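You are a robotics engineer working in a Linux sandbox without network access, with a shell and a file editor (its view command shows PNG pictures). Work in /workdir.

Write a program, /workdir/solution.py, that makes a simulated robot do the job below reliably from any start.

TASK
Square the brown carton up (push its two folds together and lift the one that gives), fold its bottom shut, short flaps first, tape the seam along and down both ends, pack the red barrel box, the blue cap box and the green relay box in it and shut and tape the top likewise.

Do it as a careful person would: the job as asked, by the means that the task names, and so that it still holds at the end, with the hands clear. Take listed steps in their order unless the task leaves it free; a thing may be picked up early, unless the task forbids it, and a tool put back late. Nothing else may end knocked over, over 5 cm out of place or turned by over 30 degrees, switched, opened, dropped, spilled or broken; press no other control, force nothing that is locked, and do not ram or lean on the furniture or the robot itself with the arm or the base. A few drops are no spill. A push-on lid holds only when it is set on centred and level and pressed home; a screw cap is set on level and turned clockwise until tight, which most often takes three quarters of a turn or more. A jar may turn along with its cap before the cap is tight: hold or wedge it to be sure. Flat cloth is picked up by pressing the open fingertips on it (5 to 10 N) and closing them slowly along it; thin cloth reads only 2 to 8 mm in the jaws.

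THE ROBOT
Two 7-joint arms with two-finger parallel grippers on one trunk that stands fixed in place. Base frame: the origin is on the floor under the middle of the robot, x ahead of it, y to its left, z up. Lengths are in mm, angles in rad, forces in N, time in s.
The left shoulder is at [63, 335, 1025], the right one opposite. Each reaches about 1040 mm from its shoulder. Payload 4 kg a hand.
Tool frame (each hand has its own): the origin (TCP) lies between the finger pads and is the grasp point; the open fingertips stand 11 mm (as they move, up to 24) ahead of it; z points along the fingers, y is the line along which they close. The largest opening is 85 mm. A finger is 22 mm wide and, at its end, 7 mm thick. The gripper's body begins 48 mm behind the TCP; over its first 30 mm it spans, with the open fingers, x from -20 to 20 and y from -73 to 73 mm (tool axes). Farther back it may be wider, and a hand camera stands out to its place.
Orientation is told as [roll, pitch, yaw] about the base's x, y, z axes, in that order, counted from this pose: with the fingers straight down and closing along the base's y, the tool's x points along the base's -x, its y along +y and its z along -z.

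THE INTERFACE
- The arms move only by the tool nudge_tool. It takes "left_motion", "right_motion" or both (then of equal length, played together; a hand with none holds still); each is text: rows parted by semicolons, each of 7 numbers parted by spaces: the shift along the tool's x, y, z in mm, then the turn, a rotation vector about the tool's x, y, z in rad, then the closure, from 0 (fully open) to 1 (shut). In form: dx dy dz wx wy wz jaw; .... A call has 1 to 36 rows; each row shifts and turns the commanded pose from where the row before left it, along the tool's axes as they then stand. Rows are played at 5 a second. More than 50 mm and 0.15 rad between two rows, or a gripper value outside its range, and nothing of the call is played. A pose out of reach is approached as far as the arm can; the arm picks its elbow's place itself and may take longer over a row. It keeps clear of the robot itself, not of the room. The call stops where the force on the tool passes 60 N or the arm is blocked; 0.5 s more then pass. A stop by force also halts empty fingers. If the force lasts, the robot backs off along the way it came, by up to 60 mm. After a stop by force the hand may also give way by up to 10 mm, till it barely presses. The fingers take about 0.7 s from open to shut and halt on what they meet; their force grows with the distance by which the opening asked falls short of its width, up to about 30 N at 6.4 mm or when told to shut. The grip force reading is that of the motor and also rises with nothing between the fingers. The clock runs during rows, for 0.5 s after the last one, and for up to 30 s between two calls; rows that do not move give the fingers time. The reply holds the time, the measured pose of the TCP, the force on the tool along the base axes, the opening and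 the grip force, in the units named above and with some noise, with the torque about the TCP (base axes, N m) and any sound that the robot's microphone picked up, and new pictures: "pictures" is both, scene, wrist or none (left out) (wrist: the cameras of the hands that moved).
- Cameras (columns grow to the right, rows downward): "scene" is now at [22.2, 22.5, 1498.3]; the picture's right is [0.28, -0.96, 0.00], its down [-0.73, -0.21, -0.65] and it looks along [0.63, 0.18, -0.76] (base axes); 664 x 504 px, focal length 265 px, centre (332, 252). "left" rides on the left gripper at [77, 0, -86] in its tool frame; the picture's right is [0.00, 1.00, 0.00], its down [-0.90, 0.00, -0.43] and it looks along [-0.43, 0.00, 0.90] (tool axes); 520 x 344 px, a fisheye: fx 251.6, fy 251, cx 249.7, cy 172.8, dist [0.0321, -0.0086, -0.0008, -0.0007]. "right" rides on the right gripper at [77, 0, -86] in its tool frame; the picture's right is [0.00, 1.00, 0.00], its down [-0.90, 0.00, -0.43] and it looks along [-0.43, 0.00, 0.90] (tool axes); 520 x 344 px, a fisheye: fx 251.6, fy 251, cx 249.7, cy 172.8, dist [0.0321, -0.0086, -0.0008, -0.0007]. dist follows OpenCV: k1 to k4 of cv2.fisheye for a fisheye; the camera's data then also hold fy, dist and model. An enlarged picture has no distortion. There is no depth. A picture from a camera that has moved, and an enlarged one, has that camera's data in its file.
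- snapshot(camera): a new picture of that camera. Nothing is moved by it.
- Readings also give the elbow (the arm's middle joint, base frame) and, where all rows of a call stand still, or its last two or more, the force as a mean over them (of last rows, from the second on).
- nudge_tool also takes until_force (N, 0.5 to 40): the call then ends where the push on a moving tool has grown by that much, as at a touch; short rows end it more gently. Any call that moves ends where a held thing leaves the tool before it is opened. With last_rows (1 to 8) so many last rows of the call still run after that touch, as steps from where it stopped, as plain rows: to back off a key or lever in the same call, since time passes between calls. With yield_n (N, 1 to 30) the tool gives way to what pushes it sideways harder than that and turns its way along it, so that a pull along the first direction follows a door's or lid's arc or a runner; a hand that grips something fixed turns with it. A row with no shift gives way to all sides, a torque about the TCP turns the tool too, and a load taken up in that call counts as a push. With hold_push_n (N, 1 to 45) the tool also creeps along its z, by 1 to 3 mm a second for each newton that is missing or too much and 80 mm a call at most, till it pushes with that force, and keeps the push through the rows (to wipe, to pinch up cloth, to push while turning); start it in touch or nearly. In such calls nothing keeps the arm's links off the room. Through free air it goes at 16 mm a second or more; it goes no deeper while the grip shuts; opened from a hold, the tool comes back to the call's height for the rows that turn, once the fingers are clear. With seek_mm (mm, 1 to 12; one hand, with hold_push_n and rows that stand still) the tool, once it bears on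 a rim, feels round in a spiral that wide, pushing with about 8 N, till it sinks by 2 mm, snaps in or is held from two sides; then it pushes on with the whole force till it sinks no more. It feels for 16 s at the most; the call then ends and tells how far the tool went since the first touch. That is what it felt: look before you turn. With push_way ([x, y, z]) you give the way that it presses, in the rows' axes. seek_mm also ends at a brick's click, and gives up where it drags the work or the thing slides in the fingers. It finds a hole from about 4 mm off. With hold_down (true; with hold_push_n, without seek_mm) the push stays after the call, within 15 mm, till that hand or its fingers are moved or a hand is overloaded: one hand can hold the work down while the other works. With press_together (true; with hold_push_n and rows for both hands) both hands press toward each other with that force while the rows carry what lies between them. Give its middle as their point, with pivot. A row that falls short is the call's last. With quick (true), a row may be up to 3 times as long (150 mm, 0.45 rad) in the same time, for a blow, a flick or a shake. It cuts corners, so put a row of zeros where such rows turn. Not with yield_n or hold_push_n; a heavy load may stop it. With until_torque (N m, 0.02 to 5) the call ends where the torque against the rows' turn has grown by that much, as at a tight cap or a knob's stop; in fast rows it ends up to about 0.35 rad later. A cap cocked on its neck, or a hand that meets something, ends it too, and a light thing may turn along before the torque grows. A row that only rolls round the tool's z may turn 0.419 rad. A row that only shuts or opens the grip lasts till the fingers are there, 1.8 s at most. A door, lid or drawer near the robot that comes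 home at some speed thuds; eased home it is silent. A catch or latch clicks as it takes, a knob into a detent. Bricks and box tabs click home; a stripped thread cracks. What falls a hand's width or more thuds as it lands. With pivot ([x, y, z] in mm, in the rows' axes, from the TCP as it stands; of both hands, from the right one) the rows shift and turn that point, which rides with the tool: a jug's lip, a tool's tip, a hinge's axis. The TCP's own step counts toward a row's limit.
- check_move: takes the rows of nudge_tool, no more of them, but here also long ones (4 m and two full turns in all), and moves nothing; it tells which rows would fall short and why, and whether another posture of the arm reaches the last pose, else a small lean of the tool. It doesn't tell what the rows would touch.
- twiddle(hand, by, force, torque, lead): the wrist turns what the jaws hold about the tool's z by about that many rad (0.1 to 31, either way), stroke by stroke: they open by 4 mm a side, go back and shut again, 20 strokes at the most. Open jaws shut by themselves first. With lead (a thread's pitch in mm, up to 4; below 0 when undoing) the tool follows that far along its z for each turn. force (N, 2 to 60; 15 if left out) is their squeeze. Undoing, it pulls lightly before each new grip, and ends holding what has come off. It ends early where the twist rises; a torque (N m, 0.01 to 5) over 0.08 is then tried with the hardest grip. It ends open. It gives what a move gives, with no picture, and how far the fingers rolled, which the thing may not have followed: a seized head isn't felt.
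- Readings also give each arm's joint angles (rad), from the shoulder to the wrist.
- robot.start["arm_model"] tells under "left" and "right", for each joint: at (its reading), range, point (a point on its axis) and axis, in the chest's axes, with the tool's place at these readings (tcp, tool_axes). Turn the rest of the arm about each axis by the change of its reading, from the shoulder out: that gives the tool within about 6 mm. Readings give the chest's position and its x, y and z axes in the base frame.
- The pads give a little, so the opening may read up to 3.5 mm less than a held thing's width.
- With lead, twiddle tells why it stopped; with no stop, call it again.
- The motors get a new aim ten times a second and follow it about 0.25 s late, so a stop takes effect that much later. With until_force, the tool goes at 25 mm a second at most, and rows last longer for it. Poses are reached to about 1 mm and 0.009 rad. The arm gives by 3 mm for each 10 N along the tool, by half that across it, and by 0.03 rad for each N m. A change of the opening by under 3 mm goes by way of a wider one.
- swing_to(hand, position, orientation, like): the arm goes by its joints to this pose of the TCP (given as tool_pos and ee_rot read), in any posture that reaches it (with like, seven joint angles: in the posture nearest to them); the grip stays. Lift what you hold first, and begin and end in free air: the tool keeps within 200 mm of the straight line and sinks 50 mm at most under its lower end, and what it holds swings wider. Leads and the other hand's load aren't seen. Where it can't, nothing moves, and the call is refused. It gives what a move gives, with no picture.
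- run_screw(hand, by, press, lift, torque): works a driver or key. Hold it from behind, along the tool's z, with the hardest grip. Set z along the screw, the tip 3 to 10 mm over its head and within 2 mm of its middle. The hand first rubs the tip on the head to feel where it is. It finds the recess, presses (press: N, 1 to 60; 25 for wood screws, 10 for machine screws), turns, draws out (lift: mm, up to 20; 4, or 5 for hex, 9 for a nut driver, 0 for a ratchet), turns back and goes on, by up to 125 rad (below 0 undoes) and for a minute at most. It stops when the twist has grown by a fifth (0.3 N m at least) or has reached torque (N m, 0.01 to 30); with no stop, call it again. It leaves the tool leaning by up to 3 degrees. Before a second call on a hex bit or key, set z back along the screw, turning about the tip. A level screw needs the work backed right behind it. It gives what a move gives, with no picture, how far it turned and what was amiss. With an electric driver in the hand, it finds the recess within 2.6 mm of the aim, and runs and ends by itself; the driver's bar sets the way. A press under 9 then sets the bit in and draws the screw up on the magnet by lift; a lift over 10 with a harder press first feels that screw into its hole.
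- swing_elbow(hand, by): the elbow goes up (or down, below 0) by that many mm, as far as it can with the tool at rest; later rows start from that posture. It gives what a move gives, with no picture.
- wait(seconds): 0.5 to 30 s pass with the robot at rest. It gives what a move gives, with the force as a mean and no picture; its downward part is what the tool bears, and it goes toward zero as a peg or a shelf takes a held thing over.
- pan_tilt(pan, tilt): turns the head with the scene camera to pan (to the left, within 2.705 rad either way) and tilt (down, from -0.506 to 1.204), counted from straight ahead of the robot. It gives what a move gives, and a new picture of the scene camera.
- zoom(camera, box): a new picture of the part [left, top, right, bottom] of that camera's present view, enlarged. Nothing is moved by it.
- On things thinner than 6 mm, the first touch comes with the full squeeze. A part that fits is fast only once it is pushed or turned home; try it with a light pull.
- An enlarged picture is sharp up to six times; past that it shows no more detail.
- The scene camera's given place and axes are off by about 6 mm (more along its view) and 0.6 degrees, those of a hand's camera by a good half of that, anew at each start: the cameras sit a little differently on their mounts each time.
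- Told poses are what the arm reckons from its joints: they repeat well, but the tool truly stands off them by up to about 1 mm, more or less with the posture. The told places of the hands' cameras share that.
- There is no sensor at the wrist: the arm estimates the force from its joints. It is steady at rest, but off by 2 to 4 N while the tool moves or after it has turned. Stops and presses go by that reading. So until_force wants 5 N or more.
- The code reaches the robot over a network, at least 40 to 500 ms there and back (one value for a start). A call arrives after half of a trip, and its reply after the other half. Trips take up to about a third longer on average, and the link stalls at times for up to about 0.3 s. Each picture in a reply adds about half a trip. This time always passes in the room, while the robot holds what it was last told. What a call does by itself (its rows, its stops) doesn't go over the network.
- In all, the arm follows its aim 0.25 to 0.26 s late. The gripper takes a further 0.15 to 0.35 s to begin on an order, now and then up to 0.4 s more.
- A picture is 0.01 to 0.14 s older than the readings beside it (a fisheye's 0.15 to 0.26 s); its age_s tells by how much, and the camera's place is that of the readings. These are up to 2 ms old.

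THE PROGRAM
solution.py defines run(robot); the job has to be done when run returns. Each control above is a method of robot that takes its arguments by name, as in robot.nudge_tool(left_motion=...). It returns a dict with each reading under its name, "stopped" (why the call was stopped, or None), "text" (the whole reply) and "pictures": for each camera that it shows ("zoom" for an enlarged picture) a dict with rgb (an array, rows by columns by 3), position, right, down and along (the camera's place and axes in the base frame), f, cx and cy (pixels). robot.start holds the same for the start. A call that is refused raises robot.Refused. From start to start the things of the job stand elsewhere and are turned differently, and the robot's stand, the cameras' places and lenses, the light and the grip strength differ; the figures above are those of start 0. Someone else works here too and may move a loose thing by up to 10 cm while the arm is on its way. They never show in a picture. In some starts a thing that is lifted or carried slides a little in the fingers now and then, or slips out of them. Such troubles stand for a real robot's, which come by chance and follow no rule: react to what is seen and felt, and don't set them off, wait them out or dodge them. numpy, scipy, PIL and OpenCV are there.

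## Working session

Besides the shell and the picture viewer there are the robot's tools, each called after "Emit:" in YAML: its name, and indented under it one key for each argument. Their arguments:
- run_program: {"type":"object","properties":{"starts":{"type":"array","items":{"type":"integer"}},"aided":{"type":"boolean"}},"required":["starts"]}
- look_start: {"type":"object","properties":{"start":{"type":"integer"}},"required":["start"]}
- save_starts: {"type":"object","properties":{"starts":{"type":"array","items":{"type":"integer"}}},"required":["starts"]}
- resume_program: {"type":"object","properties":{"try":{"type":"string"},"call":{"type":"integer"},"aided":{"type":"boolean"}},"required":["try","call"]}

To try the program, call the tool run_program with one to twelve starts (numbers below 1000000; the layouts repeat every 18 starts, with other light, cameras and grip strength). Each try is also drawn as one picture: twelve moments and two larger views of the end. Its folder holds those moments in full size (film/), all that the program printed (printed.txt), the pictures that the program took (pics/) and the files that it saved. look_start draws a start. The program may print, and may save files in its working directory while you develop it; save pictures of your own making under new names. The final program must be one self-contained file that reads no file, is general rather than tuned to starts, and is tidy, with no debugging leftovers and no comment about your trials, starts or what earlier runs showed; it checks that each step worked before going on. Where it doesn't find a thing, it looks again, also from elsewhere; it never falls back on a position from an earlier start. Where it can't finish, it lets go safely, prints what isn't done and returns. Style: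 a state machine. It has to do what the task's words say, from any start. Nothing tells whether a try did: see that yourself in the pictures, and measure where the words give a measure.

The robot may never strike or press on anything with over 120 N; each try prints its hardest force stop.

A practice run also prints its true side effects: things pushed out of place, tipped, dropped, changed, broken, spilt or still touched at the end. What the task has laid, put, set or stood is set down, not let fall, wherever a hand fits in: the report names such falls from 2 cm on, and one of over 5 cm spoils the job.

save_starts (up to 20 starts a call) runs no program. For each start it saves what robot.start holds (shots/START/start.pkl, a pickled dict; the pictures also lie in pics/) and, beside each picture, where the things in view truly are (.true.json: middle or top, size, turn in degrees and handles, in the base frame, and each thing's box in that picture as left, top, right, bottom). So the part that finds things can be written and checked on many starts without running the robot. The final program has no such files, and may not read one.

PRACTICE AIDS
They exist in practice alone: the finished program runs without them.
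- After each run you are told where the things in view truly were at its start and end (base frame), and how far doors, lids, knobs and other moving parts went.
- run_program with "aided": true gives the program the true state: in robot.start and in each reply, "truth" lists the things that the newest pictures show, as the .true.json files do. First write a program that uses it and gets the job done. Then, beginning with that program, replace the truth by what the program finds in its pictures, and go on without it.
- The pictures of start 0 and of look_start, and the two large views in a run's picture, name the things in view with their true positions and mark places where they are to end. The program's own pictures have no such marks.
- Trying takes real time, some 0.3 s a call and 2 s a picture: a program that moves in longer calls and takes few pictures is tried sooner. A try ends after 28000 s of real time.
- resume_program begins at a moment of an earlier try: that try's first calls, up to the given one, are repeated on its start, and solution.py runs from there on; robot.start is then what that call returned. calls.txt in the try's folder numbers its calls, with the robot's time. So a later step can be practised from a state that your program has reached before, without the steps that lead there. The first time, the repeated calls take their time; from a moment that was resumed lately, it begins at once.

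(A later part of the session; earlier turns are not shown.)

```bash
cd /workdir && cat src/c_model.py src/d_eyes.py
```

```text
def corners(xs, ys, zs):
    return np.array(list(itertools.product(xs, ys, zs)), float)


def beyond(thing, half_sizes, point):
    """The level way from a thing's outline to a point; zero if the point is within it."""
    frame, half = turn(UP, thing.yaw), vec(*half_sizes[:2], np.inf)
    local = (point - thing.place) @ frame
    return frame @ (local - np.clip(local, -half, half))


class Carton(NamedTuple):
    """Where the carton is and what shape it has."""
    stance: str  # lying, inverted (bottom up), on end or upright
    place: np.ndarray  # the middle of the side that it rests on
    yaw: float  # the direction of its long walls
    shear: float = 0  # how far the tube is from square
    short: float = 0  # how far the upper short flaps are folded
    long: float = 0  # how far the upper long flaps are folded

    colour, name = 'brown', 'carton'

    def heading(self):
        """How far it is turned from facing the robot, ready to be tumbled."""
        return self.yaw - 90 * (self.stance == 'lying')

    def extent(self):
        """Its half sizes ahead, to the left and downward, ready to be tumbled."""
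        length, width, tube = HALF_LENGTH + SKIN, HALF_WIDTH + SKIN, LONG_HINGE + FLAP
        return vec(*{'lying': (tube, length, width),
                     'inverted': (length, width, tube),
                     'on end': (LONG_HINGE + SKIN, width, length),
                     'upright': (length, width, LONG_HINGE + SKIN)}[self.stance])

    def frame(self):
        return turn(UP, self.yaw)

    def across(self):
        return vec(sind(self.shear), cosd(self.shear), 0)

    def point(self, x, y, z):
        """A point given along, across and up from the middle of the tube."""
        return self.place + self.frame() @ vec(x, y, z + self.extent()[2])

    def top(self, x, y, z):
        """A point given along, across and up from the middle of the upper seam."""
        return self.point(x, y, LONG_HINGE + SKIN + z)

    def seam(self):
        """The ends of the upper seam or, on end, of the near one, and the way across it."""
        ends = [self.top(x, 0, 0) for x in (-100, 100)]
        if self.stance == 'on end':
            ends = [self.point(-LONG_HINGE - SKIN, 0, z) for z in (-80, 90)]
        return *ends, self.frame() @ LEFT

    def beyond(self, point):
        return beyond(self, (HALF_LENGTH, HALF_WIDTH), point)

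    def toward(self, other, t):
        return Carton(self.stance, *(a + (b - a) * t for a, b in zip(self[1:], other[1:])))

    def solids(self, eye):
        if self.stance == 'lying':
            wall = corners((1 - FOLD, FOLD - 1), (1 - LONG_HINGE - FLAP, LONG_HINGE + FLAP - 1), (1, 6))
            parts = [np.vstack([wall, wall + SHORT_WALL * vec(-sind(self.shear), 0, cosd(self.shear))])]
        elif self.stance == 'on end':
            ahead, left, down = self.extent()
            parts = [corners((-ahead, LONG_HINGE + FLAP - 2), (-left, left), (0, 2 * down))]
        else:
            along, across = (HALF_LENGTH + SKIN) * AHEAD, (HALF_WIDTH + SKIN) * self.across()
            middle = self.extent()[2]
            parts = [corners((-1, 1), (-1, 1), (0, middle + LONG_HINGE)) @ (along, across, UP)]
            for out, edge, hinge, angle in ((along, across, SHORT_HINGE, self.short),
                                            (across, along, LONG_HINGE, self.long)):
                for wall in (out, -out):
                    flap = UP * cosd(angle) - unit(wall) * sind(angle)
                    parts.append(corners((-.98, .98), (0, FLAP), (1,))
                                 @ (edge, flap, wall + UP * (middle + hinge)))
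        return [self.place + part @ self.frame().T for part in parts]


class Box(NamedTuple):
    """One of the boxes to be packed."""
    colour: str
    place: np.ndarray  # the middle of the side that it rests on
    yaw: float
    roll: float = 0  # about its length, from lying label up

    @property
    def name(self):
        return f'{self.colour} box'

    def on_each_side(self):
        return [self._replace(roll=(self.roll + roll) % 360) for roll in range(0, 360, 90)]

    def grasp(self):
        return Pose(self.place + BOX_GRIP * UP, turn(UP, 38 + wrap(self.yaw - 38, 180)) @ BOX_HAND, .2)

    def size(self):
        """Its length, width and height as it lies."""
        return np.abs(turn(AHEAD, self.roll) @ BOXES[self.colour])

    def beyond(self, point):
        return beyond(self, self.size() / 2, point)

    def solids(self, eye):
        """Its coloured faces that are in view: the sides and a band of the label."""
        R = turn(UP, self.yaw) @ turn(AHEAD, self.roll)
        centre, both = self.place + UP * self.size()[2] / 2, (-.5, .5)
        faces = [(UP, corners(both, (.08, .5), (.5,))), (-UP, corners(both, both, (-.5,)))]
        for side in both:
            faces += [(side * AHEAD, corners((side,), both, both)), (side * LEFT, corners(both, (side,), both))]
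        faces = [(R @ normal, centre + face * BOXES[self.colour] @ R.T) for normal, face in faces]
        return [face for normal, face in faces if normal @ (eye - face[0]) > 0]


class Gun(NamedTuple):
    """The tape gun, with its lowest point on the table."""
    place: np.ndarray
    yaw: float
    roll: float = 0  # about its length, from lying hub up
    pitch: float = 0  # how far its handle is raised

    colour, name = 'orange and red', 'tape gun'
    # The roll, the strip of tape and the handle.
    PARTS = (GUN_ROLL + [(ROLL_RADIUS * cosd(a), ROLL_RADIUS * sind(a), z)
                         for a in range(0, 360, 15) for z in (-27, 20)],
             np.array([(x, y, z) for x, y in ((65, 29), (145, -40), (141, -63)) for z in (-27, 20)]),
             corners((-152, -30), (-26, -8), (-17, 13)))
    HULL = np.vstack([*PARTS, GUN_PLATE])

    def on_each_side(self):
        """The ways in which it can rest by itself, the nearest first."""
        rests = sorted(GUN_RESTS, key=lambda rest: abs(wrap(rest[0] - self.roll)))
        return [Gun(self.place, self.yaw, *rest) for rest in rests]

    def frame(self):
        return Rotation.from_euler('ZYX', (self.yaw, self.pitch, self.roll), degrees=True).as_matrix()

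    def point(self, offset):
        frame = self.frame()
        return self.place - UP * np.min(self.HULL @ frame[2]) + offset @ frame.T

    def solids(self, eye):
        return [self.point(part) for part in self.PARTS]


def disc(radius):
    return cv2.getStructuringElement(cv2.MORPH_ELLIPSE, (2 * round(radius) + 1,) * 2)


def outlines_of(mask):
    return cv2.findContours(mask, cv2.RETR_EXTERNAL, cv2.CHAIN_APPROX_SIMPLE)[0]


def on_table(point):
    return 180 < point[0] < 980 and -570 < point[1] < 620


def white_of(picture):
    """The colour in which a picture shows white things."""
    level = picture['rgb'].min(axis=2)
    return np.median(picture['rgb'][level >= np.percentile(level, 85)], axis=0)


class View:
    """A picture without distortion, and what can be told from it."""

    # Middle and half width of the hue, and the least saturation.
    COLOURS = {'brown': (32, 18, .2), 'orange and red': (15, 32, .28),
               'red': (0, 16, .35), 'green': (130, 45, .25), 'blue': (222, 25, .45)}

    def __init__(self, picture, white, offset=np.zeros(6)):
        self.rgb = cv2.GaussianBlur(np.float32(picture['rgb'] / white), (0, 0), .8)
        self.f, self.centre = picture['f'], vec(picture['cx'], picture['cy']) - .5
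        self.told = vec(*picture['position']), np.array([picture[k] for k in ('right', 'down', 'along')])
        self.correct(offset)
        self.clear = np.ones(self.rgb.shape[:2], np.uint8)  # where nothing else is in the way

    def correct(self, offset):
        """Shift and turn the camera from its told place."""
        position, R = self.told
        self.eye, self.R = position + offset[:3] @ R, turn(offset[3:], 1) @ R

    def project(self, points):
        local = (points - self.eye) @ self.R.T
        return self.centre + self.f * local[..., :2] / np.maximum(local[..., 2:], 50)

    def lift(self, pixel, z):
        """The point at the height z that a pixel shows."""
        ray = np.r_[(pixel - self.centre) / self.f, 1] @ self.R
        return self.eye + ray * (z - self.eye[2]) / min(ray[2], -.05)

    def scale(self, point):
        """Pixels to the millimetre."""
        return self.f / max((point - self.eye) @ self.R[2], 150)

    def colours_at(self, points):
        pixels = np.float32(self.project(points))
        return cv2.remap(self.rgb, pixels[..., 0], pixels[..., 1], cv2.INTER_LINEAR)

    def draw(self, solids):
        canvas = np.zeros_like(self.clear)
        for solid in solids:
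            cv2.fillConvexPoly(canvas, cv2.convexHull(np.int32(self.project(solid) * 16)), 1, shift=4)
        return canvas

    def shape(self, thing):
        """Where the picture should have the thing's colour."""
        shape = self.draw(thing.solids(self.eye))
        if isinstance(thing, Gun) and (self.eye - thing.place) @ thing.frame() @ UP < -GUN_HALF_WIDTH:
            shape &= 1 - self.draw([thing.point(GUN_PLATE)])
        return shape

    def mask(self, colour):
        middle, half, least = self.COLOURS[colour]
        hue, saturation, value = cv2.split(cv2.cvtColor(self.rgb, cv2.COLOR_RGB2HSV))
        return ((np.abs(wrap(hue - middle)) < half) & (saturation > least) & (value > .04)) * self.clear

    def patches(self, colour):
        """Where the largest patches of a colour lie on the table."""
        mask = cv2.morphologyEx(self.mask(colour), cv2.MORPH_CLOSE, disc(3))
        _, _, stats, middles = cv2.connectedComponentsWithStats(mask)
        spots = [self.lift(middles[k], TABLE + 30) for k in 1 + np.argsort(-stats[1:, cv2.CC_STAT_AREA])]
        return list(filter(on_table, spots))[:4]

    def evidence(self, thing):
        """1 where the picture has the thing's colour, -1 where it has not, 0 where it is hidden."""
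        mask = cv2.morphologyEx(self.mask(thing.colour), cv2.MORPH_CLOSE, disc(3 * self.scale(thing.place)))
        if isinstance(thing, Carton):
            cv2.drawContours(mask, outlines_of(mask), -1, 1, cv2.FILLED)
        return np.float32(2. * mask - 1) * self.clear

    def misfit(self, thing, unseen=1):
        """The share of a thing's outline that does not fit; unseen if it is all hidden."""
        evidence, scale = self.evidence(thing), self.scale(thing.place)
        inside = self.shape(thing)
        around, core = cv2.dilate(inside, disc(10 * scale)) - inside, cv2.erode(inside, disc(15 * scale))
        if isinstance(thing, Gun):  # its plate may show the colour of the roll
            around &= 1 - self.draw([thing.point(GUN_PLATE)])
        wrong = np.sum((inside - .8 * core) * (evidence < 0)) + np.sum(around * (evidence > 0))
        doubt = 30 * scale ** 2 + .02 * np.sum(inside * (evidence == 0))
        return (wrong + unseen * doubt) / (np.sum((inside - .8 * core) * self.clear) + doubt)

    def fit(self, guesses, free=()):
        """Vary the place, yaw and free fields of the best guesses till an outline covers its colour."""
        scale = self.scale(guesses[0].place)
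        evidence = cv2.GaussianBlur(self.evidence(guesses[0]), (0, 0), max(1, 1.5 * scale))

        def varied(thing, steps):
            turned = {name: getattr(thing, name) + step for name, step in zip(('yaw', *free), steps[2:])}
            return thing._replace(place=thing.place + vec(*steps[:2], 0), **turned)

        def loss(thing):
            return -np.vdot(evidence, np.float32(self.shape(thing))) / scale ** 2

        def refined(thing):
            for size in (12, -3):
                simplex = size * np.eye(len(free) + 4)[:, 1:]
                thing = varied(thing, minimize(
                    lambda steps: loss(varied(thing, steps)) + np.linalg.norm(steps), simplex[0],
                    method='Nelder-Mead', options={'initial_simplex': simplex, 'xatol': .3, 'fatol': 20}).x)
            return thing

        return min(map(refined, sorted(guesses, key=loss)[:6]), key=loss)

    def fit_near(self, spot, radius, guesses, free=()):
        """Fit the guesses, turned any way, to what has their colour within a radius of a spot."""
        def middle_of(mask):
            moments = cv2.moments(mask)
            return self.lift(vec(moments['m10'], moments['m01']) / max(moments['m00'], 1), spot[2])

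        def centred(thing):
            thing = thing._replace(place=vec(*spot[:2], thing.place[2]))
            return thing._replace(place=thing.place + middle - middle_of(self.shape(thing)))

        ring = spot + radius * np.array([(cosd(a), sind(a), 0) for a in range(0, 360, 30)])
        middle = middle_of(self.mask(guesses[0].colour) & self.draw([ring]))
        turns = range(-75, 91, 15) if isinstance(guesses[0], Carton) else range(-170, 181, 10)
        return self.fit([centred(guess._replace(yaw=guess.yaw + angle)) for guess in guesses for angle in turns], free)

    def contrast(self, first, last, across):
        """How much the faintest part of a stripe between two points differs from its sides."""
        offsets = np.add.outer((-45, 0, 45), (-12, -8, 8, 12)).reshape(-1, 1) * across
        colours = np.log(self.colours_at(np.linspace(first, last, 24)[:, None] + offsets) + .02)
        sides = colours.reshape(12, 2, 3, 4, 3).mean(axis=(1, 3))
        return np.linalg.norm(vec(-.5, 1, -.5) @ sides, axis=1).min()


class Eyes:
    """Finds things on the table with the scene camera, and checks the work."""

    HEAD = ((0, .9), (.45, .95), (-.45, .95))
    WORST_FIT = .24
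    # The fingers, body and camera of a hand, in the tool's axes.
    HAND = (corners((-15, 15), (-58, 58), (-30, 27)), corners((-26, 26), (-77, 77), (-100, -20)),
            corners((-62, 62), (-47, 47), (-135, -60)), corners((30, 105), (-40, 40), (-135, -72)))

    def __init__(self, rig):
        self.rig = rig
        self.offset = np.zeros(6)  # of the scene camera on its mount
        self.white = {camera: white_of(picture) for camera, picture in rig.reply['pictures'].items()}
        self.scene = None
        self.known = {}  # the carton and the gun, by colour
        self.drawings = []

    def turn_head(self, pan, tilt):
        self.scene = self.rig.call('pan_tilt', pan=pan, tilt=tilt)['pictures']['scene']
        self.white['scene'] = white_of(self.scene)

    def overview(self):
        return View(self.scene, self.white['scene'], self.offset)

    def zoom(self, points, margin):
        """An enlarged view of these points and so many millimetres around them."""
        scene = self.overview()
        size, pixels = vec(*scene.clear.shape[::-1]), scene.project(points)
        low, high = pixels.min(axis=0), pixels.max(axis=0)
        half = size / 2 * np.clip(max((high - low + 2 * margin * scene.scale(points[0])) / size), 1 / 6, 1)
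        middle = np.clip((low + high) / 2, half, size - half)
        reply = self.rig.call('zoom', camera='scene', box=np.r_[middle - half, middle + half].tolist())
        return View(reply['pictures']['zoom'], self.white['scene'], self.offset)

    def from_hand(self, hand):
        reply = self.rig.call('zoom', camera=hand, box=[20, 5, 480, 339])
        return View(reply['pictures']['zoom'], self.white[hand])

    def screened(self, view, colour):
        """The view, less the arms and the known things of other colours."""
        solids = [solid for other in self.known.values() if other.colour != colour
                  for solid in other.solids(view.eye)]
        hidden = cv2.dilate(view.draw(solids + self.drawings), disc(2))
        for hand, arm in self.rig.arms.items():
            p, R, joints, _ = arm.forward(self.rig.joints(hand))
            hidden |= view.draw([p + part @ R.T for part in self.HAND])
            chain = [joints[1], joints[3], joints[5], p - 150 * R[:, 2]]
            for point in np.vstack(np.linspace(chain[:-1], chain[1:], 12)):
                cv2.circle(hidden, np.int32(view.project(point)).tolist(), round(56 * view.scale(point)), 1, -1)
        view.clear = 1 - hidden
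        return view

    def view_of(self, things):
        eye = vec(*self.scene['position'])
        points = np.vstack([solid for thing in things for solid in thing.solids(eye)])
        return self.screened(self.zoom(points, 35), things[0].colour)

    def measure(self, guesses, free=()):
        """The thing near the guesses, or None if it is not there."""
        for _ in range(2):
            view = self.view_of(guesses)
            thing = view.fit(guesses, free)
            if distance(thing, guesses[0]) < 20:
                break
            guesses = [thing]
        if view.misfit(thing) > self.WORST_FIT or not on_table(thing.place):
            return None
        if not isinstance(thing, Box):
            self.known[thing.colour] = thing
        return thing

    def examine(self, spot, guesses, free):
        """The thing that lies turned any way near a spot, or None."""
        radius = 1.2 * np.linalg.norm(np.vstack(guesses[0].solids(spot)) - guesses[0].place, axis=1).max() + 20
        view = self.screened(self.zoom(spot[None], radius), guesses[0].colour)
        thing = view.fit_near(spot, radius, guesses, free)
        return self.measure([thing], free) if view.misfit(thing) < 2 * self.WORST_FIT else None

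    def search(self, *guesses, free=()):
        """Look for a thing all over the table, with the head turned several ways."""
        for head in self.HEAD:
            self.turn_head(*head)
            spots = self.screened(self.overview(), guesses[0].colour).patches(guesses[0].colour)
            thing = next(filter(None, (self.examine(spot, guesses, free) for spot in spots)), None)
            if head != self.HEAD[0]:
                self.turn_head(*self.HEAD[0])
            if thing:
                return thing
        raise Trouble(f'the {guesses[0].name} is not to be seen')

    def find(self, *guesses, free=()):
        """Look for a thing where it should be, and else all over the table."""
        return self.measure(guesses, free) or self.search(*guesses, free=free)

    def confirm(self, thing):
        """Make sure that nobody has moved a thing while the hands came near."""
        view = self.view_of([thing])
        seen, misfit = view.fit([thing]), view.misfit(thing, unseen=0)
        shifted = distance(seen, thing) > 6 or abs(seen.yaw - thing.yaw) > 6
        if misfit > 1.5 * self.WORST_FIT or shifted and misfit > view.misfit(seen, unseen=0) + .02:
            raise Trouble(f'the {thing.name} has moved')

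    def by_tape(self, turned, unturned):
        """Of two stances of the carton with like outlines, the one that has tape on its seam."""
        view = self.view_of([turned, unturned])
        turned, unturned = view.fit([turned]), view.fit([unturned])
        stayed = view.contrast(*unturned.seam()) > view.contrast(*turned.seam()) + TAPE_CONTRAST
        return unturned if stayed else turned

    def note_drawings(self):
        """Remember the brown drawings on the leaflet, not to take them for the carton."""
        view = self.screened(self.zoom(corners((650, 950), (-400, 300), (TABLE, TABLE + 150)), 0), None)
        mask = cv2.dilate(view.mask('brown'), disc(2))
        patches = [np.array([view.lift(pixel, TABLE + 80) for pixel in cv2.convexHull(outline)[:, 0]])
                   for outline in outlines_of(mask)]
        self.drawings = [patch for patch in patches if patch[:, 0].min() > 600]

    def table_edge(self):
        """How far ahead the table begins: the sharpest step from dark to bright."""
        xs = np.arange(200., 600.)
        grid = corners(xs, np.arange(-400, 401, 10), (TABLE,)).reshape(len(xs), -1, 3)
        level = np.log(self.overview().colours_at(grid).max(axis=2) + .05)
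        return xs[4 + np.argmax(np.median(level[8:] - level[:-8], axis=1))]

    def sight_tips(self, hand):
        """A view of the shut fingertips against the carton, their place and their pixel."""
        pose = self.rig.measured(hand)
        tip = pose.p + reach_of_tips(SHUT) * pose.R[:, 2]
        view = self.zoom(tip[None], 60)
        pixel, scale = view.project(tip), view.scale(tip)
        fingers = corners((-10.5, 10.5), (-6, 6), (-40, -1)), corners((-7, 7), (-12.5, 12.5), (-60, -5))
        low, high = np.int32(pixel - vec(22, 16) * scale), np.int32(pixel + vec(22, 16) * scale)
        pattern = view.draw([tip + part @ pose.R.T for part in fingers])[low[1]:high[1], low[0]:high[0]]
        warmth = view.rgb[..., 0] - view.rgb[..., 2]
        grey = np.uint8(warmth < .25 * np.percentile(warmth, 80))
        error, _, found, _ = cv2.minMaxLoc(cv2.matchTemplate(grey, pattern, cv2.TM_SQDIFF))
        if error < .14 * pattern.size and np.linalg.norm(found - low) < 45 * scale:
            return view, tip, pixel + found - low
        return None

    def calibrate(self, sightings):
        """Find how the scene camera sits on its mount from where it shows the fingertips."""
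        if len(sightings) < 4:
            raise Trouble('the fingertips are not to be seen')

        def residuals(offset):
            errors = [offset / (6, 6, 9, .6, .6, .6)]
            for view, tip, pixel in sightings:
                view.correct(offset)
                errors.append((view.project(tip) - pixel) / view.scale(tip) / .7)
            return np.concatenate(errors)

        self.offset = least_squares(residuals, self.offset, loss='soft_l1', f_scale=2).x

    def hub(self):
        """Where the right hand's camera shows the red hub of the gun that it holds."""
        mask = cv2.morphologyEx(self.from_hand('right').mask('red'), cv2.MORPH_OPEN, disc(4))
        largest = [cv2.convexHull(outline) for outline in sorted(outlines_of(mask), key=cv2.contourArea)[-1:]]
        return cv2.drawContours(np.zeros_like(mask), largest, -1, 1, cv2.FILLED)
```

```bash
cd /workdir && sed -n 1,345p src/e_job.py
```

```text
def squeeze_pose(hand, centre, frame, half, roll, slant=48):
    """Both fingertips on the wall that lies half from the centre, on the hand's side."""
    inward, back = -SIDE[hand] * LEFT, turn(LEFT, roll) @ UP
    R = frame @ axes(inward * cosd(slant) - back * sind(slant), -back)
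    return tips_at(centre - frame @ inward * half, R, .18, edge=-1)


def on_flap(carton, kind, hand, angle, gap=0):
    """Shut fingertips on the outside of the upper flap on the hand's side."""
    if kind == 'short':
        hinge, lean, radius = vec(HALF_LENGTH, 0, SHORT_HINGE), .06, 48
    else:
        hinge = vec(0, HALF_WIDTH, LONG_HINGE)
        lean, radius = np.interp(angle, (0, 60), (.2, .58)), np.interp(angle, (45, 90), (57, 45))
    inward = -unit(hinge * (1, 1, 0))
    R = axes(inward * lean - UP, -inward)
    along, normal = UP * cosd(angle) + inward * sind(angle), UP * sind(angle) - inward * cosd(angle)
    tip = hinge + radius * along + (SKIN + 11 * abs(normal @ R[:, 0]) + gap) * normal
    mirror = turn(UP, 0 if hand == 'left' else 180)
    return tips_at(carton.point(*mirror @ tip), carton.frame() @ mirror @ R, SHUT)


def gun_pose(roller, frame):
    """The hand that holds the gun so turned, with its roller at this place."""
    return Pose(roller + frame @ (GUN_GRIP - GUN_ROLLER), frame @ GUN_HAND, SHUT)


def gun_raising(gun, end):
    """The hand's way from the lying gun to the fraction end of upright.

    Held level, the gun would turn in the fingers, so its roller rests on the table at first.
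    """
    first, last = gun.point(GUN_ROLLER), vec(min(gun.place[0], 540), -265, 0)
    path = []
    for t in np.arange(0, end + .01, .05):
        frame = blend(gun.frame(), turn(UP, -15) @ GUN_UPRIGHT, t)
        roller, level = first + (last - first) * t, min(frame[2, 2], 1)
        roller[2] = TABLE - 1 + 27 * level + ROLLER_RADIUS * np.sqrt(1 - level ** 2)
        path.append(gun_pose(roller + UP * (150 * max(0, t - LIFT_OFF) + 3 * (t == 0)), frame))
    return path


class Job:
    """The state machine: each state does one step, checks it and returns the next state."""

    MOST_VISITS = 10  # to a state, between two finished steps
    MOST_SETBACKS = 5  # in a row

    def __init__(self, robot):
        self.rig = Rig(robot)
        self.eyes = Eyes(self.rig)
        self.to_do = ['square the carton', 'fold the bottom shut', 'tape the bottom',
                      *(f'pack the {colour} box' for colour in BOXES), 'fold the top shut', 'tape the top']
        self.visits = collections.Counter()
        self.interrupted = None  # the state that met the last trouble
        self.carton = self.before_tumble = self.gun = self.gun_home = None
        self.turning_spot = self.taping_spot = self.packing_spot = None
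        self.loose, self.packed = [], []
        self.hub = None  # how the gun looked in the hand when it was taken

    def run(self, state):
        setbacks = 0
        while state and setbacks < self.MOST_SETBACKS and self.visits[state] < self.MOST_VISITS:
            working = state != self.recover
            self.visits[state] += working
            try:
                state = state()
                setbacks *= not working
            except Trouble as trouble:
                print(f'{state.__name__}: {trouble}')
                if working:
                    self.interrupted = state
                state, setbacks = self.recover, setbacks + 1
        if state:
            self.give_up()

    def done(self, step):
        if step in self.to_do:
            self.to_do.remove(step)
            self.visits.clear()

    def upper_side(self):
        return 'top' if self.packed else 'bottom'

    def recover(self):
        """Free the hands after a trouble, and choose the state to go on from."""
        self.back_off()
        if self.rig.held['right']:
            return self.lay_gun_down
        if self.rig.held['left']:
            return self.pack_box
        return {self.square: self.check_stance, self.turn_over: self.check_stance,
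                self.tape: self.inspect_tape, self.lay_gun_down: self.inspect_tape,
                self.tip_gun: self.fetch_gun, self.flip_gun: self.fetch_gun,
                self.drag_box: self.take_box, self.pack_box: self.take_box,
                self.look_inside: self.take_box}.get(self.interrupted, self.interrupted)

    def give_up(self):
        """Put down what the hands hold, take them clear, and tell what is not done."""
        steps = [self.back_off, self.rig.held['right'] and self.lay_gun_down,
                 self.rig.held['left'] and self.put_box_back, self.park]
        for step in filter(None, steps):
            try:
                step()
            except Trouble as trouble:
                print(f'{step.__name__}: {trouble}')
        print('Not done:', ', '.join(self.to_do or ['put the tape gun back']))

    # Moves that several states share.

    def back_off(self):
        """Open the empty hands a little, and draw them away from what they may bear on."""
        rig = self.rig
        low = {h: rig.measured(h, min(rig.aim[h].jaw, .5)) for h in HANDS
               if not rig.held[h] and rig.aim[h].p[2] < TABLE + 260}
        paths = {h: [pose, rig.within_reach(h, pose.moved(-30 * pose.R[:, 2]))] for h, pose in low.items()}
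        with contextlib.suppress(OutOfReach):
            rig.move(paths, step=6)

    def park(self):
        """Take the hands up and out of the camera's view."""
        rig = self.rig
        for hand in HANDS:
            aim = rig.aim[hand]
            home = Pose(vec(430, 350 * SIDE[hand], TABLE + 350), axes(-UP, AHEAD), SHUT if rig.held[hand] else .5)
            if aim.p[2] < TABLE + 220:
                with contextlib.suppress(OutOfReach):
                    rig.go(hand, rig.within_reach(hand, aim.moved(UP * (TABLE + 240 - aim.p[2]))))
            if np.linalg.norm(aim.p - home.p) > 10:
                rig.swing(hand, home)

    def look(self, *free):
        """Find the carton anew, with the hands out of the way."""
        self.park()
        self.carton = self.eyes.find(self.carton, free=free)
        return self.carton

    def hover(self, pose_of):
        """Bring both hands over the carton, and see that it is still there."""
        for hand in HANDS:
            self.rig.swing(hand, pose_of(hand).moved(60 * UP))
        self.rig.both(lambda h: [self.rig.within_reach(h, pose_of(h))])
        self.eyes.confirm(self.carton)

    def steer(self, pose, *goals):
        """Pinch a flap with each hand, and lead the carton over the table through the goals."""
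        rig, first = self.rig, self.carton
        self.hover(lambda h: pose(h, first, 45, .25))
        rig.both(lambda h: [pose(h, first, 0, .25)], guard=15)
        rig.both(lambda h: [pose(h, first, 0, SHUT)])
        if not all(1.5 < rig.width(hand) < 9 for hand in HANDS):
            raise Trouble('a hand has missed its flap')
        for last in goals:
            rig.both(lambda h: [pose(h, first.toward(last, t), 2, SHUT) for t in np.linspace(0, 1, 13)], step=15)
            first = self.carton = last
            if last is not goals[-1]:
                rig.wait(CREASE_TIME)
        rig.both(lambda h: [pose(h, first, 0, SHUT), pose(h, first, 0, .5)])
        rig.both(lambda h: [rig.within_reach(h, pose(h, first, height, .5)) for height in (45, 90)])

    def carry(self, last, angle=0):
        """Come to the carton from both sides, and set it down elsewhere, tumbled by an angle."""
        first = self.carton
        roll = (510 - first.place[0]) / (9 if angle else 5.5) - angle / 2
        frame, (_, half, height) = turn(UP, first.heading()), first.extent()
        self.hover(lambda h: squeeze_pose(h, first.place + 170 * UP, frame, half + 50, roll + angle / 2, 60))
        self.rig.both(lambda h: [squeeze_pose(h, first.place + height * UP, frame, half + gap, roll)
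                                 for gap in (35, 15)])
        self.tumble(last, roll, angle)

    def tumble(self, last, roll, angle):
        """Squeeze the carton between the hands, roll them on by an angle, and set it down."""
        rig, first = self.rig, self.carton
        half = first.extent()[1]

        def pose(hand, t, lift, gap):
            frame = turn(UP, first.heading() * (1 - t) + wrap(last.yaw, 90) * t)
            height = first.extent() @ np.abs(turn(LEFT, angle * t) @ UP)
            centre = first.place + (last.place - first.place) * t + UP * (height + lift)
            return squeeze_pose(hand, centre, frame, half + gap, roll + angle * t)

        rig.both(lambda h: [pose(h, 0, 0, -6)], step=5)
        if rig.lag('left')[1] - rig.lag('right')[1] < 5:
            raise Trouble('the carton is not between the hands')
        self.before_tumble, self.carton = first, last
        rig.both(lambda h: [pose(h, t, 12 if angle else 3, -6) for t in np.linspace(0, 1, 16)], step=15)
        rig.both(lambda h: [pose(h, 1, -2, -6)], step=3)
        rig.both(lambda h: [pose(h, 1, 0, 25)], step=5)
        over, frame = last.place + 230 * UP, turn(UP, wrap(last.yaw, 90))
        rig.both(lambda h: [squeeze_pose(h, over, frame, half + 50, roll + angle / 2, 60)])

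    def pick(self, hand, thing, grasp, widths):
        """Close a hand on a thing that lies on the table, and check that it is between the fingers."""
        rig = self.rig
        rig.swing(hand, grasp.moved(200 * UP), swivel=30 * (hand == 'right'))
        rig.go(hand, rig.within_reach(hand, grasp.moved(55 * UP)), guard=15)
        self.eyes.confirm(thing)
        rig.go(hand, grasp, guard=15)
        rig.go(hand, grasp.gripping(SHUT))
        if not widths[0] < rig.width(hand) < widths[1]:
            rig.go(hand, grasp)
            raise Trouble(f'the {thing.name} is not well between the fingers')
        rig.held[hand] = rig.width(hand)

    def put(self, hand, *path, jaw):
        """Slide what a hand holds along a path close over the table, and let it go."""
        self.rig.go(hand, *(pose.gripping(SHUT) for pose in path), step=12)
        self.rig.let_go(hand, jaw)

    # Squaring the carton.

    def survey(self):
        """Find the things, calibrate the camera and choose where to work."""
        rig, eyes = self.rig, self.eyes
        self.park()
        flat = self.carton = eyes.search(Carton('lying', TABLE * UP, 90, shear=88))
        sightings = []
        for across, height in ((-50, 60), (55, 60), (-45, 260)):
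            for hand in HANDS:
                behind = flat.place + flat.frame() @ vec(120 * SIDE[hand] - 75, across, 0)
                ray = eyes.scene['position'] - behind
                rig.swing(hand, tips_at(behind + ray * height / ray[2], axes(-UP, -ray), SHUT))
            sightings += filter(None, map(eyes.sight_tips, HANDS))
        eyes.calibrate(sightings)
        self.before_tumble = self.look()
        self.gun = self.gun_home = eyes.search(Gun(TABLE * UP, 0))
        eyes.note_drawings()
        self.loose = [eyes.search(Box(colour, TABLE * UP, 0)) for colour in BOXES]
        front, right = eyes.table_edge() + 125, self.gun.place[1]
        self.turning_spot = vec(max(front, 508), right + 378, TABLE)
        self.taping_spot = vec(front, max(right + 285, -85), TABLE)
        self.packing_spot = vec(max(front, 450), max(right + 285, -115), TABLE)
        return self.lay_out

    def lay_out(self):
        """Press the lying carton flat, and slide it to where both hands have room at its folds."""
        rig, flat = self.rig, self.look('shear')
        goal = Carton('lying', self.turning_spot, 90, shear=88)
        if distance(flat, goal) < 10 and abs(flat.yaw - goal.yaw) < 3:
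            return self.square

        def pose(hand, t, shear=90):
            carton, (hinge, radius) = flat.toward(goal, t), (FOLD, 35) if hand == 'left' else (-75, SHORT_WALL)
            tip = vec(hinge - radius * sind(shear), 0, radius * cosd(shear) + 4 - SIDE[hand])
            return tips_at(carton.place + carton.frame() @ tip, carton.frame() @ axes(-UP, SIDE[hand] * AHEAD), .35)

        self.hover(lambda h: pose(h, 0, flat.shear).moved(46 * UP))
        rig.both(lambda h: [pose(h, 0, shear) for shear in np.linspace(flat.shear, 90, 3)], step=6)
        rig.both(lambda h: [pose(h, t) for t in np.linspace(0, 1, 6)], step=12)
        self.carton = goal
        return self.lay_out

    def square(self):
        """Push the folds together, lift the one that gives, and stand the tube bottom up."""
        rig, flat = self.rig, self.look('shear')
        place, frame = flat.place, turn(UP, flat.heading())
        opened, roll = 90 - flat.shear if flat.shear < 80 else 2, (510 - place[0]) / 9 - 45
        if np.linalg.norm(place - self.turning_spot) > 25:
            return self.lay_out

        def at_fold(hand, angle, push=0):
            if hand == 'right':
                tip = vec(-12, push - FOLD - SHORT_WALL * cosd(angle) - 2 * SKIN * sind(angle),
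                          SHORT_WALL * sind(angle) - 4.2 - np.clip(angle - 40, 0, 22))
                return tips_at(place + frame @ tip, frame @ turn(AHEAD, -4) @ axes(-UP, -LEFT), .35, edge=-1)
            lean = np.interp(angle, (60, 75, 88), (5, 15, 28))
            tip = vec(0, FOLD + 2 * SKIN * sind(angle) - push, 1 + 22 * sind(lean))
            return tips_at(place + frame @ tip, frame @ turn(AHEAD, -lean) @ axes(-UP, LEFT), .35, edge=-1)

        def at_wall(hand, height, gap, *slope):
            return squeeze_pose(hand, place + (HALF_WIDTH + height) * UP, frame, HALF_LENGTH + SKIN + gap, *slope)

        def at_left_wall(angle, gap=1):
            return at_wall('left', -48, 0, roll).moved(frame @ turn(AHEAD, 90 - angle) @ vec(0, gap, 48))

        self.hover(lambda h: at_fold(h, opened, -10).moved(50 * UP))
        rig.both(lambda h: [at_fold(h, opened, -10)], guard=15)
        if opened == 2:
            rig.both(lambda h: [at_fold(h, 2, 28).moved(-1.5 * UP)], step=5)
        arc = ((5, 28), (9, 28), (14, 20), (20, 10), (30, 5), (45, 2), (60, 0), (75, 0), (88, 0))
        rig.both(lambda h: [at_fold(h, *point) for point in arc if point[0] > opened], step=8)
        if not self.eyes.measure([flat._replace(shear=2)]):
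            rig.both(lambda h: [at_fold(h, angle, -5) for angle, _ in arc[::-1]], step=8)
            raise Trouble('the carton has not opened')
        self.carton = flat._replace(shear=40)
        rig.wait(CREASE_TIME)
        # Half open, the tube stands by itself while the left hand moves up its wall.
        rig.both(lambda h: [at_fold(h, angle) for angle in (75, 60, 46)], step=8)
        rig.go('left', at_fold('left', 46, -8).moved(15 * UP), at_fold('left', 46, -8).moved(170 * UP))
        rig.swing('left', at_left_wall(46, 30).moved(130 * UP))
        rig.go('left', at_left_wall(46, 30), at_left_wall(46), step=12)
        angles = (53, 60, 68, 75, 82, 88)
        rig.move({'left': [at_left_wall(a) for a in angles], 'right': [at_fold('right', a) for a in angles]}, step=8)
        down_the_wall = (35, 1, roll + 57, 70), (10, 1, roll + 45), (0, 0, roll)
        rig.go('right', *(at_wall('right', *spot) for spot in down_the_wall), step=10)
        self.tumble(Carton('inverted', self.turning_spot, 90, shear=25), roll, 90)
        return self.check_stance

    def check_stance(self):
        """See on which side the carton has come to rest, and go on from there."""
        self.park()
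        guesses = [self.carton, self.before_tumble]
        if any(guess.stance == 'on end' for guess in guesses):
            guesses = [self.eyes.by_tape(*guesses)]
        self.carton = self.before_tumble = self.eyes.find(*guesses, free=('shear',))
        return {'lying': self.square, 'on end': self.turn_over, 'upright': self.turn_to_pack,
                'inverted': self.turn_over if self.carton.long > 45 else self.true_up}[self.carton.stance]

    def true_up(self):
        """Pinch both short flaps and shear the tube past square, so that it stays square."""
        seen, goal = self.look('shear'), Carton('inverted', self.turning_spot, 90)
        if abs(seen.shear) < 3 + self.visits[self.true_up] and abs(seen.yaw - goal.yaw) < 10:
            self.done('square the carton')
            return self.fold_short

        def pose(hand, carton, height, jaw):
            across, lean = -carton.frame() @ carton.across(), 25 if hand == 'left' else 0
            point = carton.point(SIDE[hand] * HALF_LENGTH, 0, SHORT_HINGE + 62 + height)
            return Pose(point, axes(across * sind(lean) - UP * cosd(lean), across), jaw)

        past = goal._replace(yaw=70, shear=-46) if seen.shear > 0 else goal._replace(shear=-2 * seen.shear)
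        self.steer(pose, past, goal)
        return self.true_up

    # Folding the flaps.

    def fold_short(self):
        """Fold the short flaps well past shut, so that they spring back to about level."""
        rig, carton = self.rig, self.look('shear')
        end = 130 if self.packed else 153
        self.hover(lambda h: on_flap(carton, 'short', h, 0, 20).moved(50 * UP))
        rig.both(lambda h: [on_flap(carton, 'short', h, 0, 20)], guard=15)
        rig.both(lambda h: [on_flap(carton, 'short', h, a) for a in np.linspace(0, end, 14)], touch=25)
        self.release_flaps('short', end)
        # Lying flaps catch more light than the inside of the carton between them.
        spots = np.array([[self.carton.point(x + dx, y, SHORT_HINGE + 4) for dx in (-12, 0, 12) for y in (-35, -25)]
                          for x in (-75, 0, 75)])
        left, inside, right = np.median(self.eyes.view_of([self.carton]).colours_at(spots)[..., 0], axis=1)
        if not self.carton.short or min(left, right) < 1.4 * inside:
            raise Trouble('the short flaps are not folded')
        return self.turn_to_tape

    def release_flaps(self, kind, angle):
```

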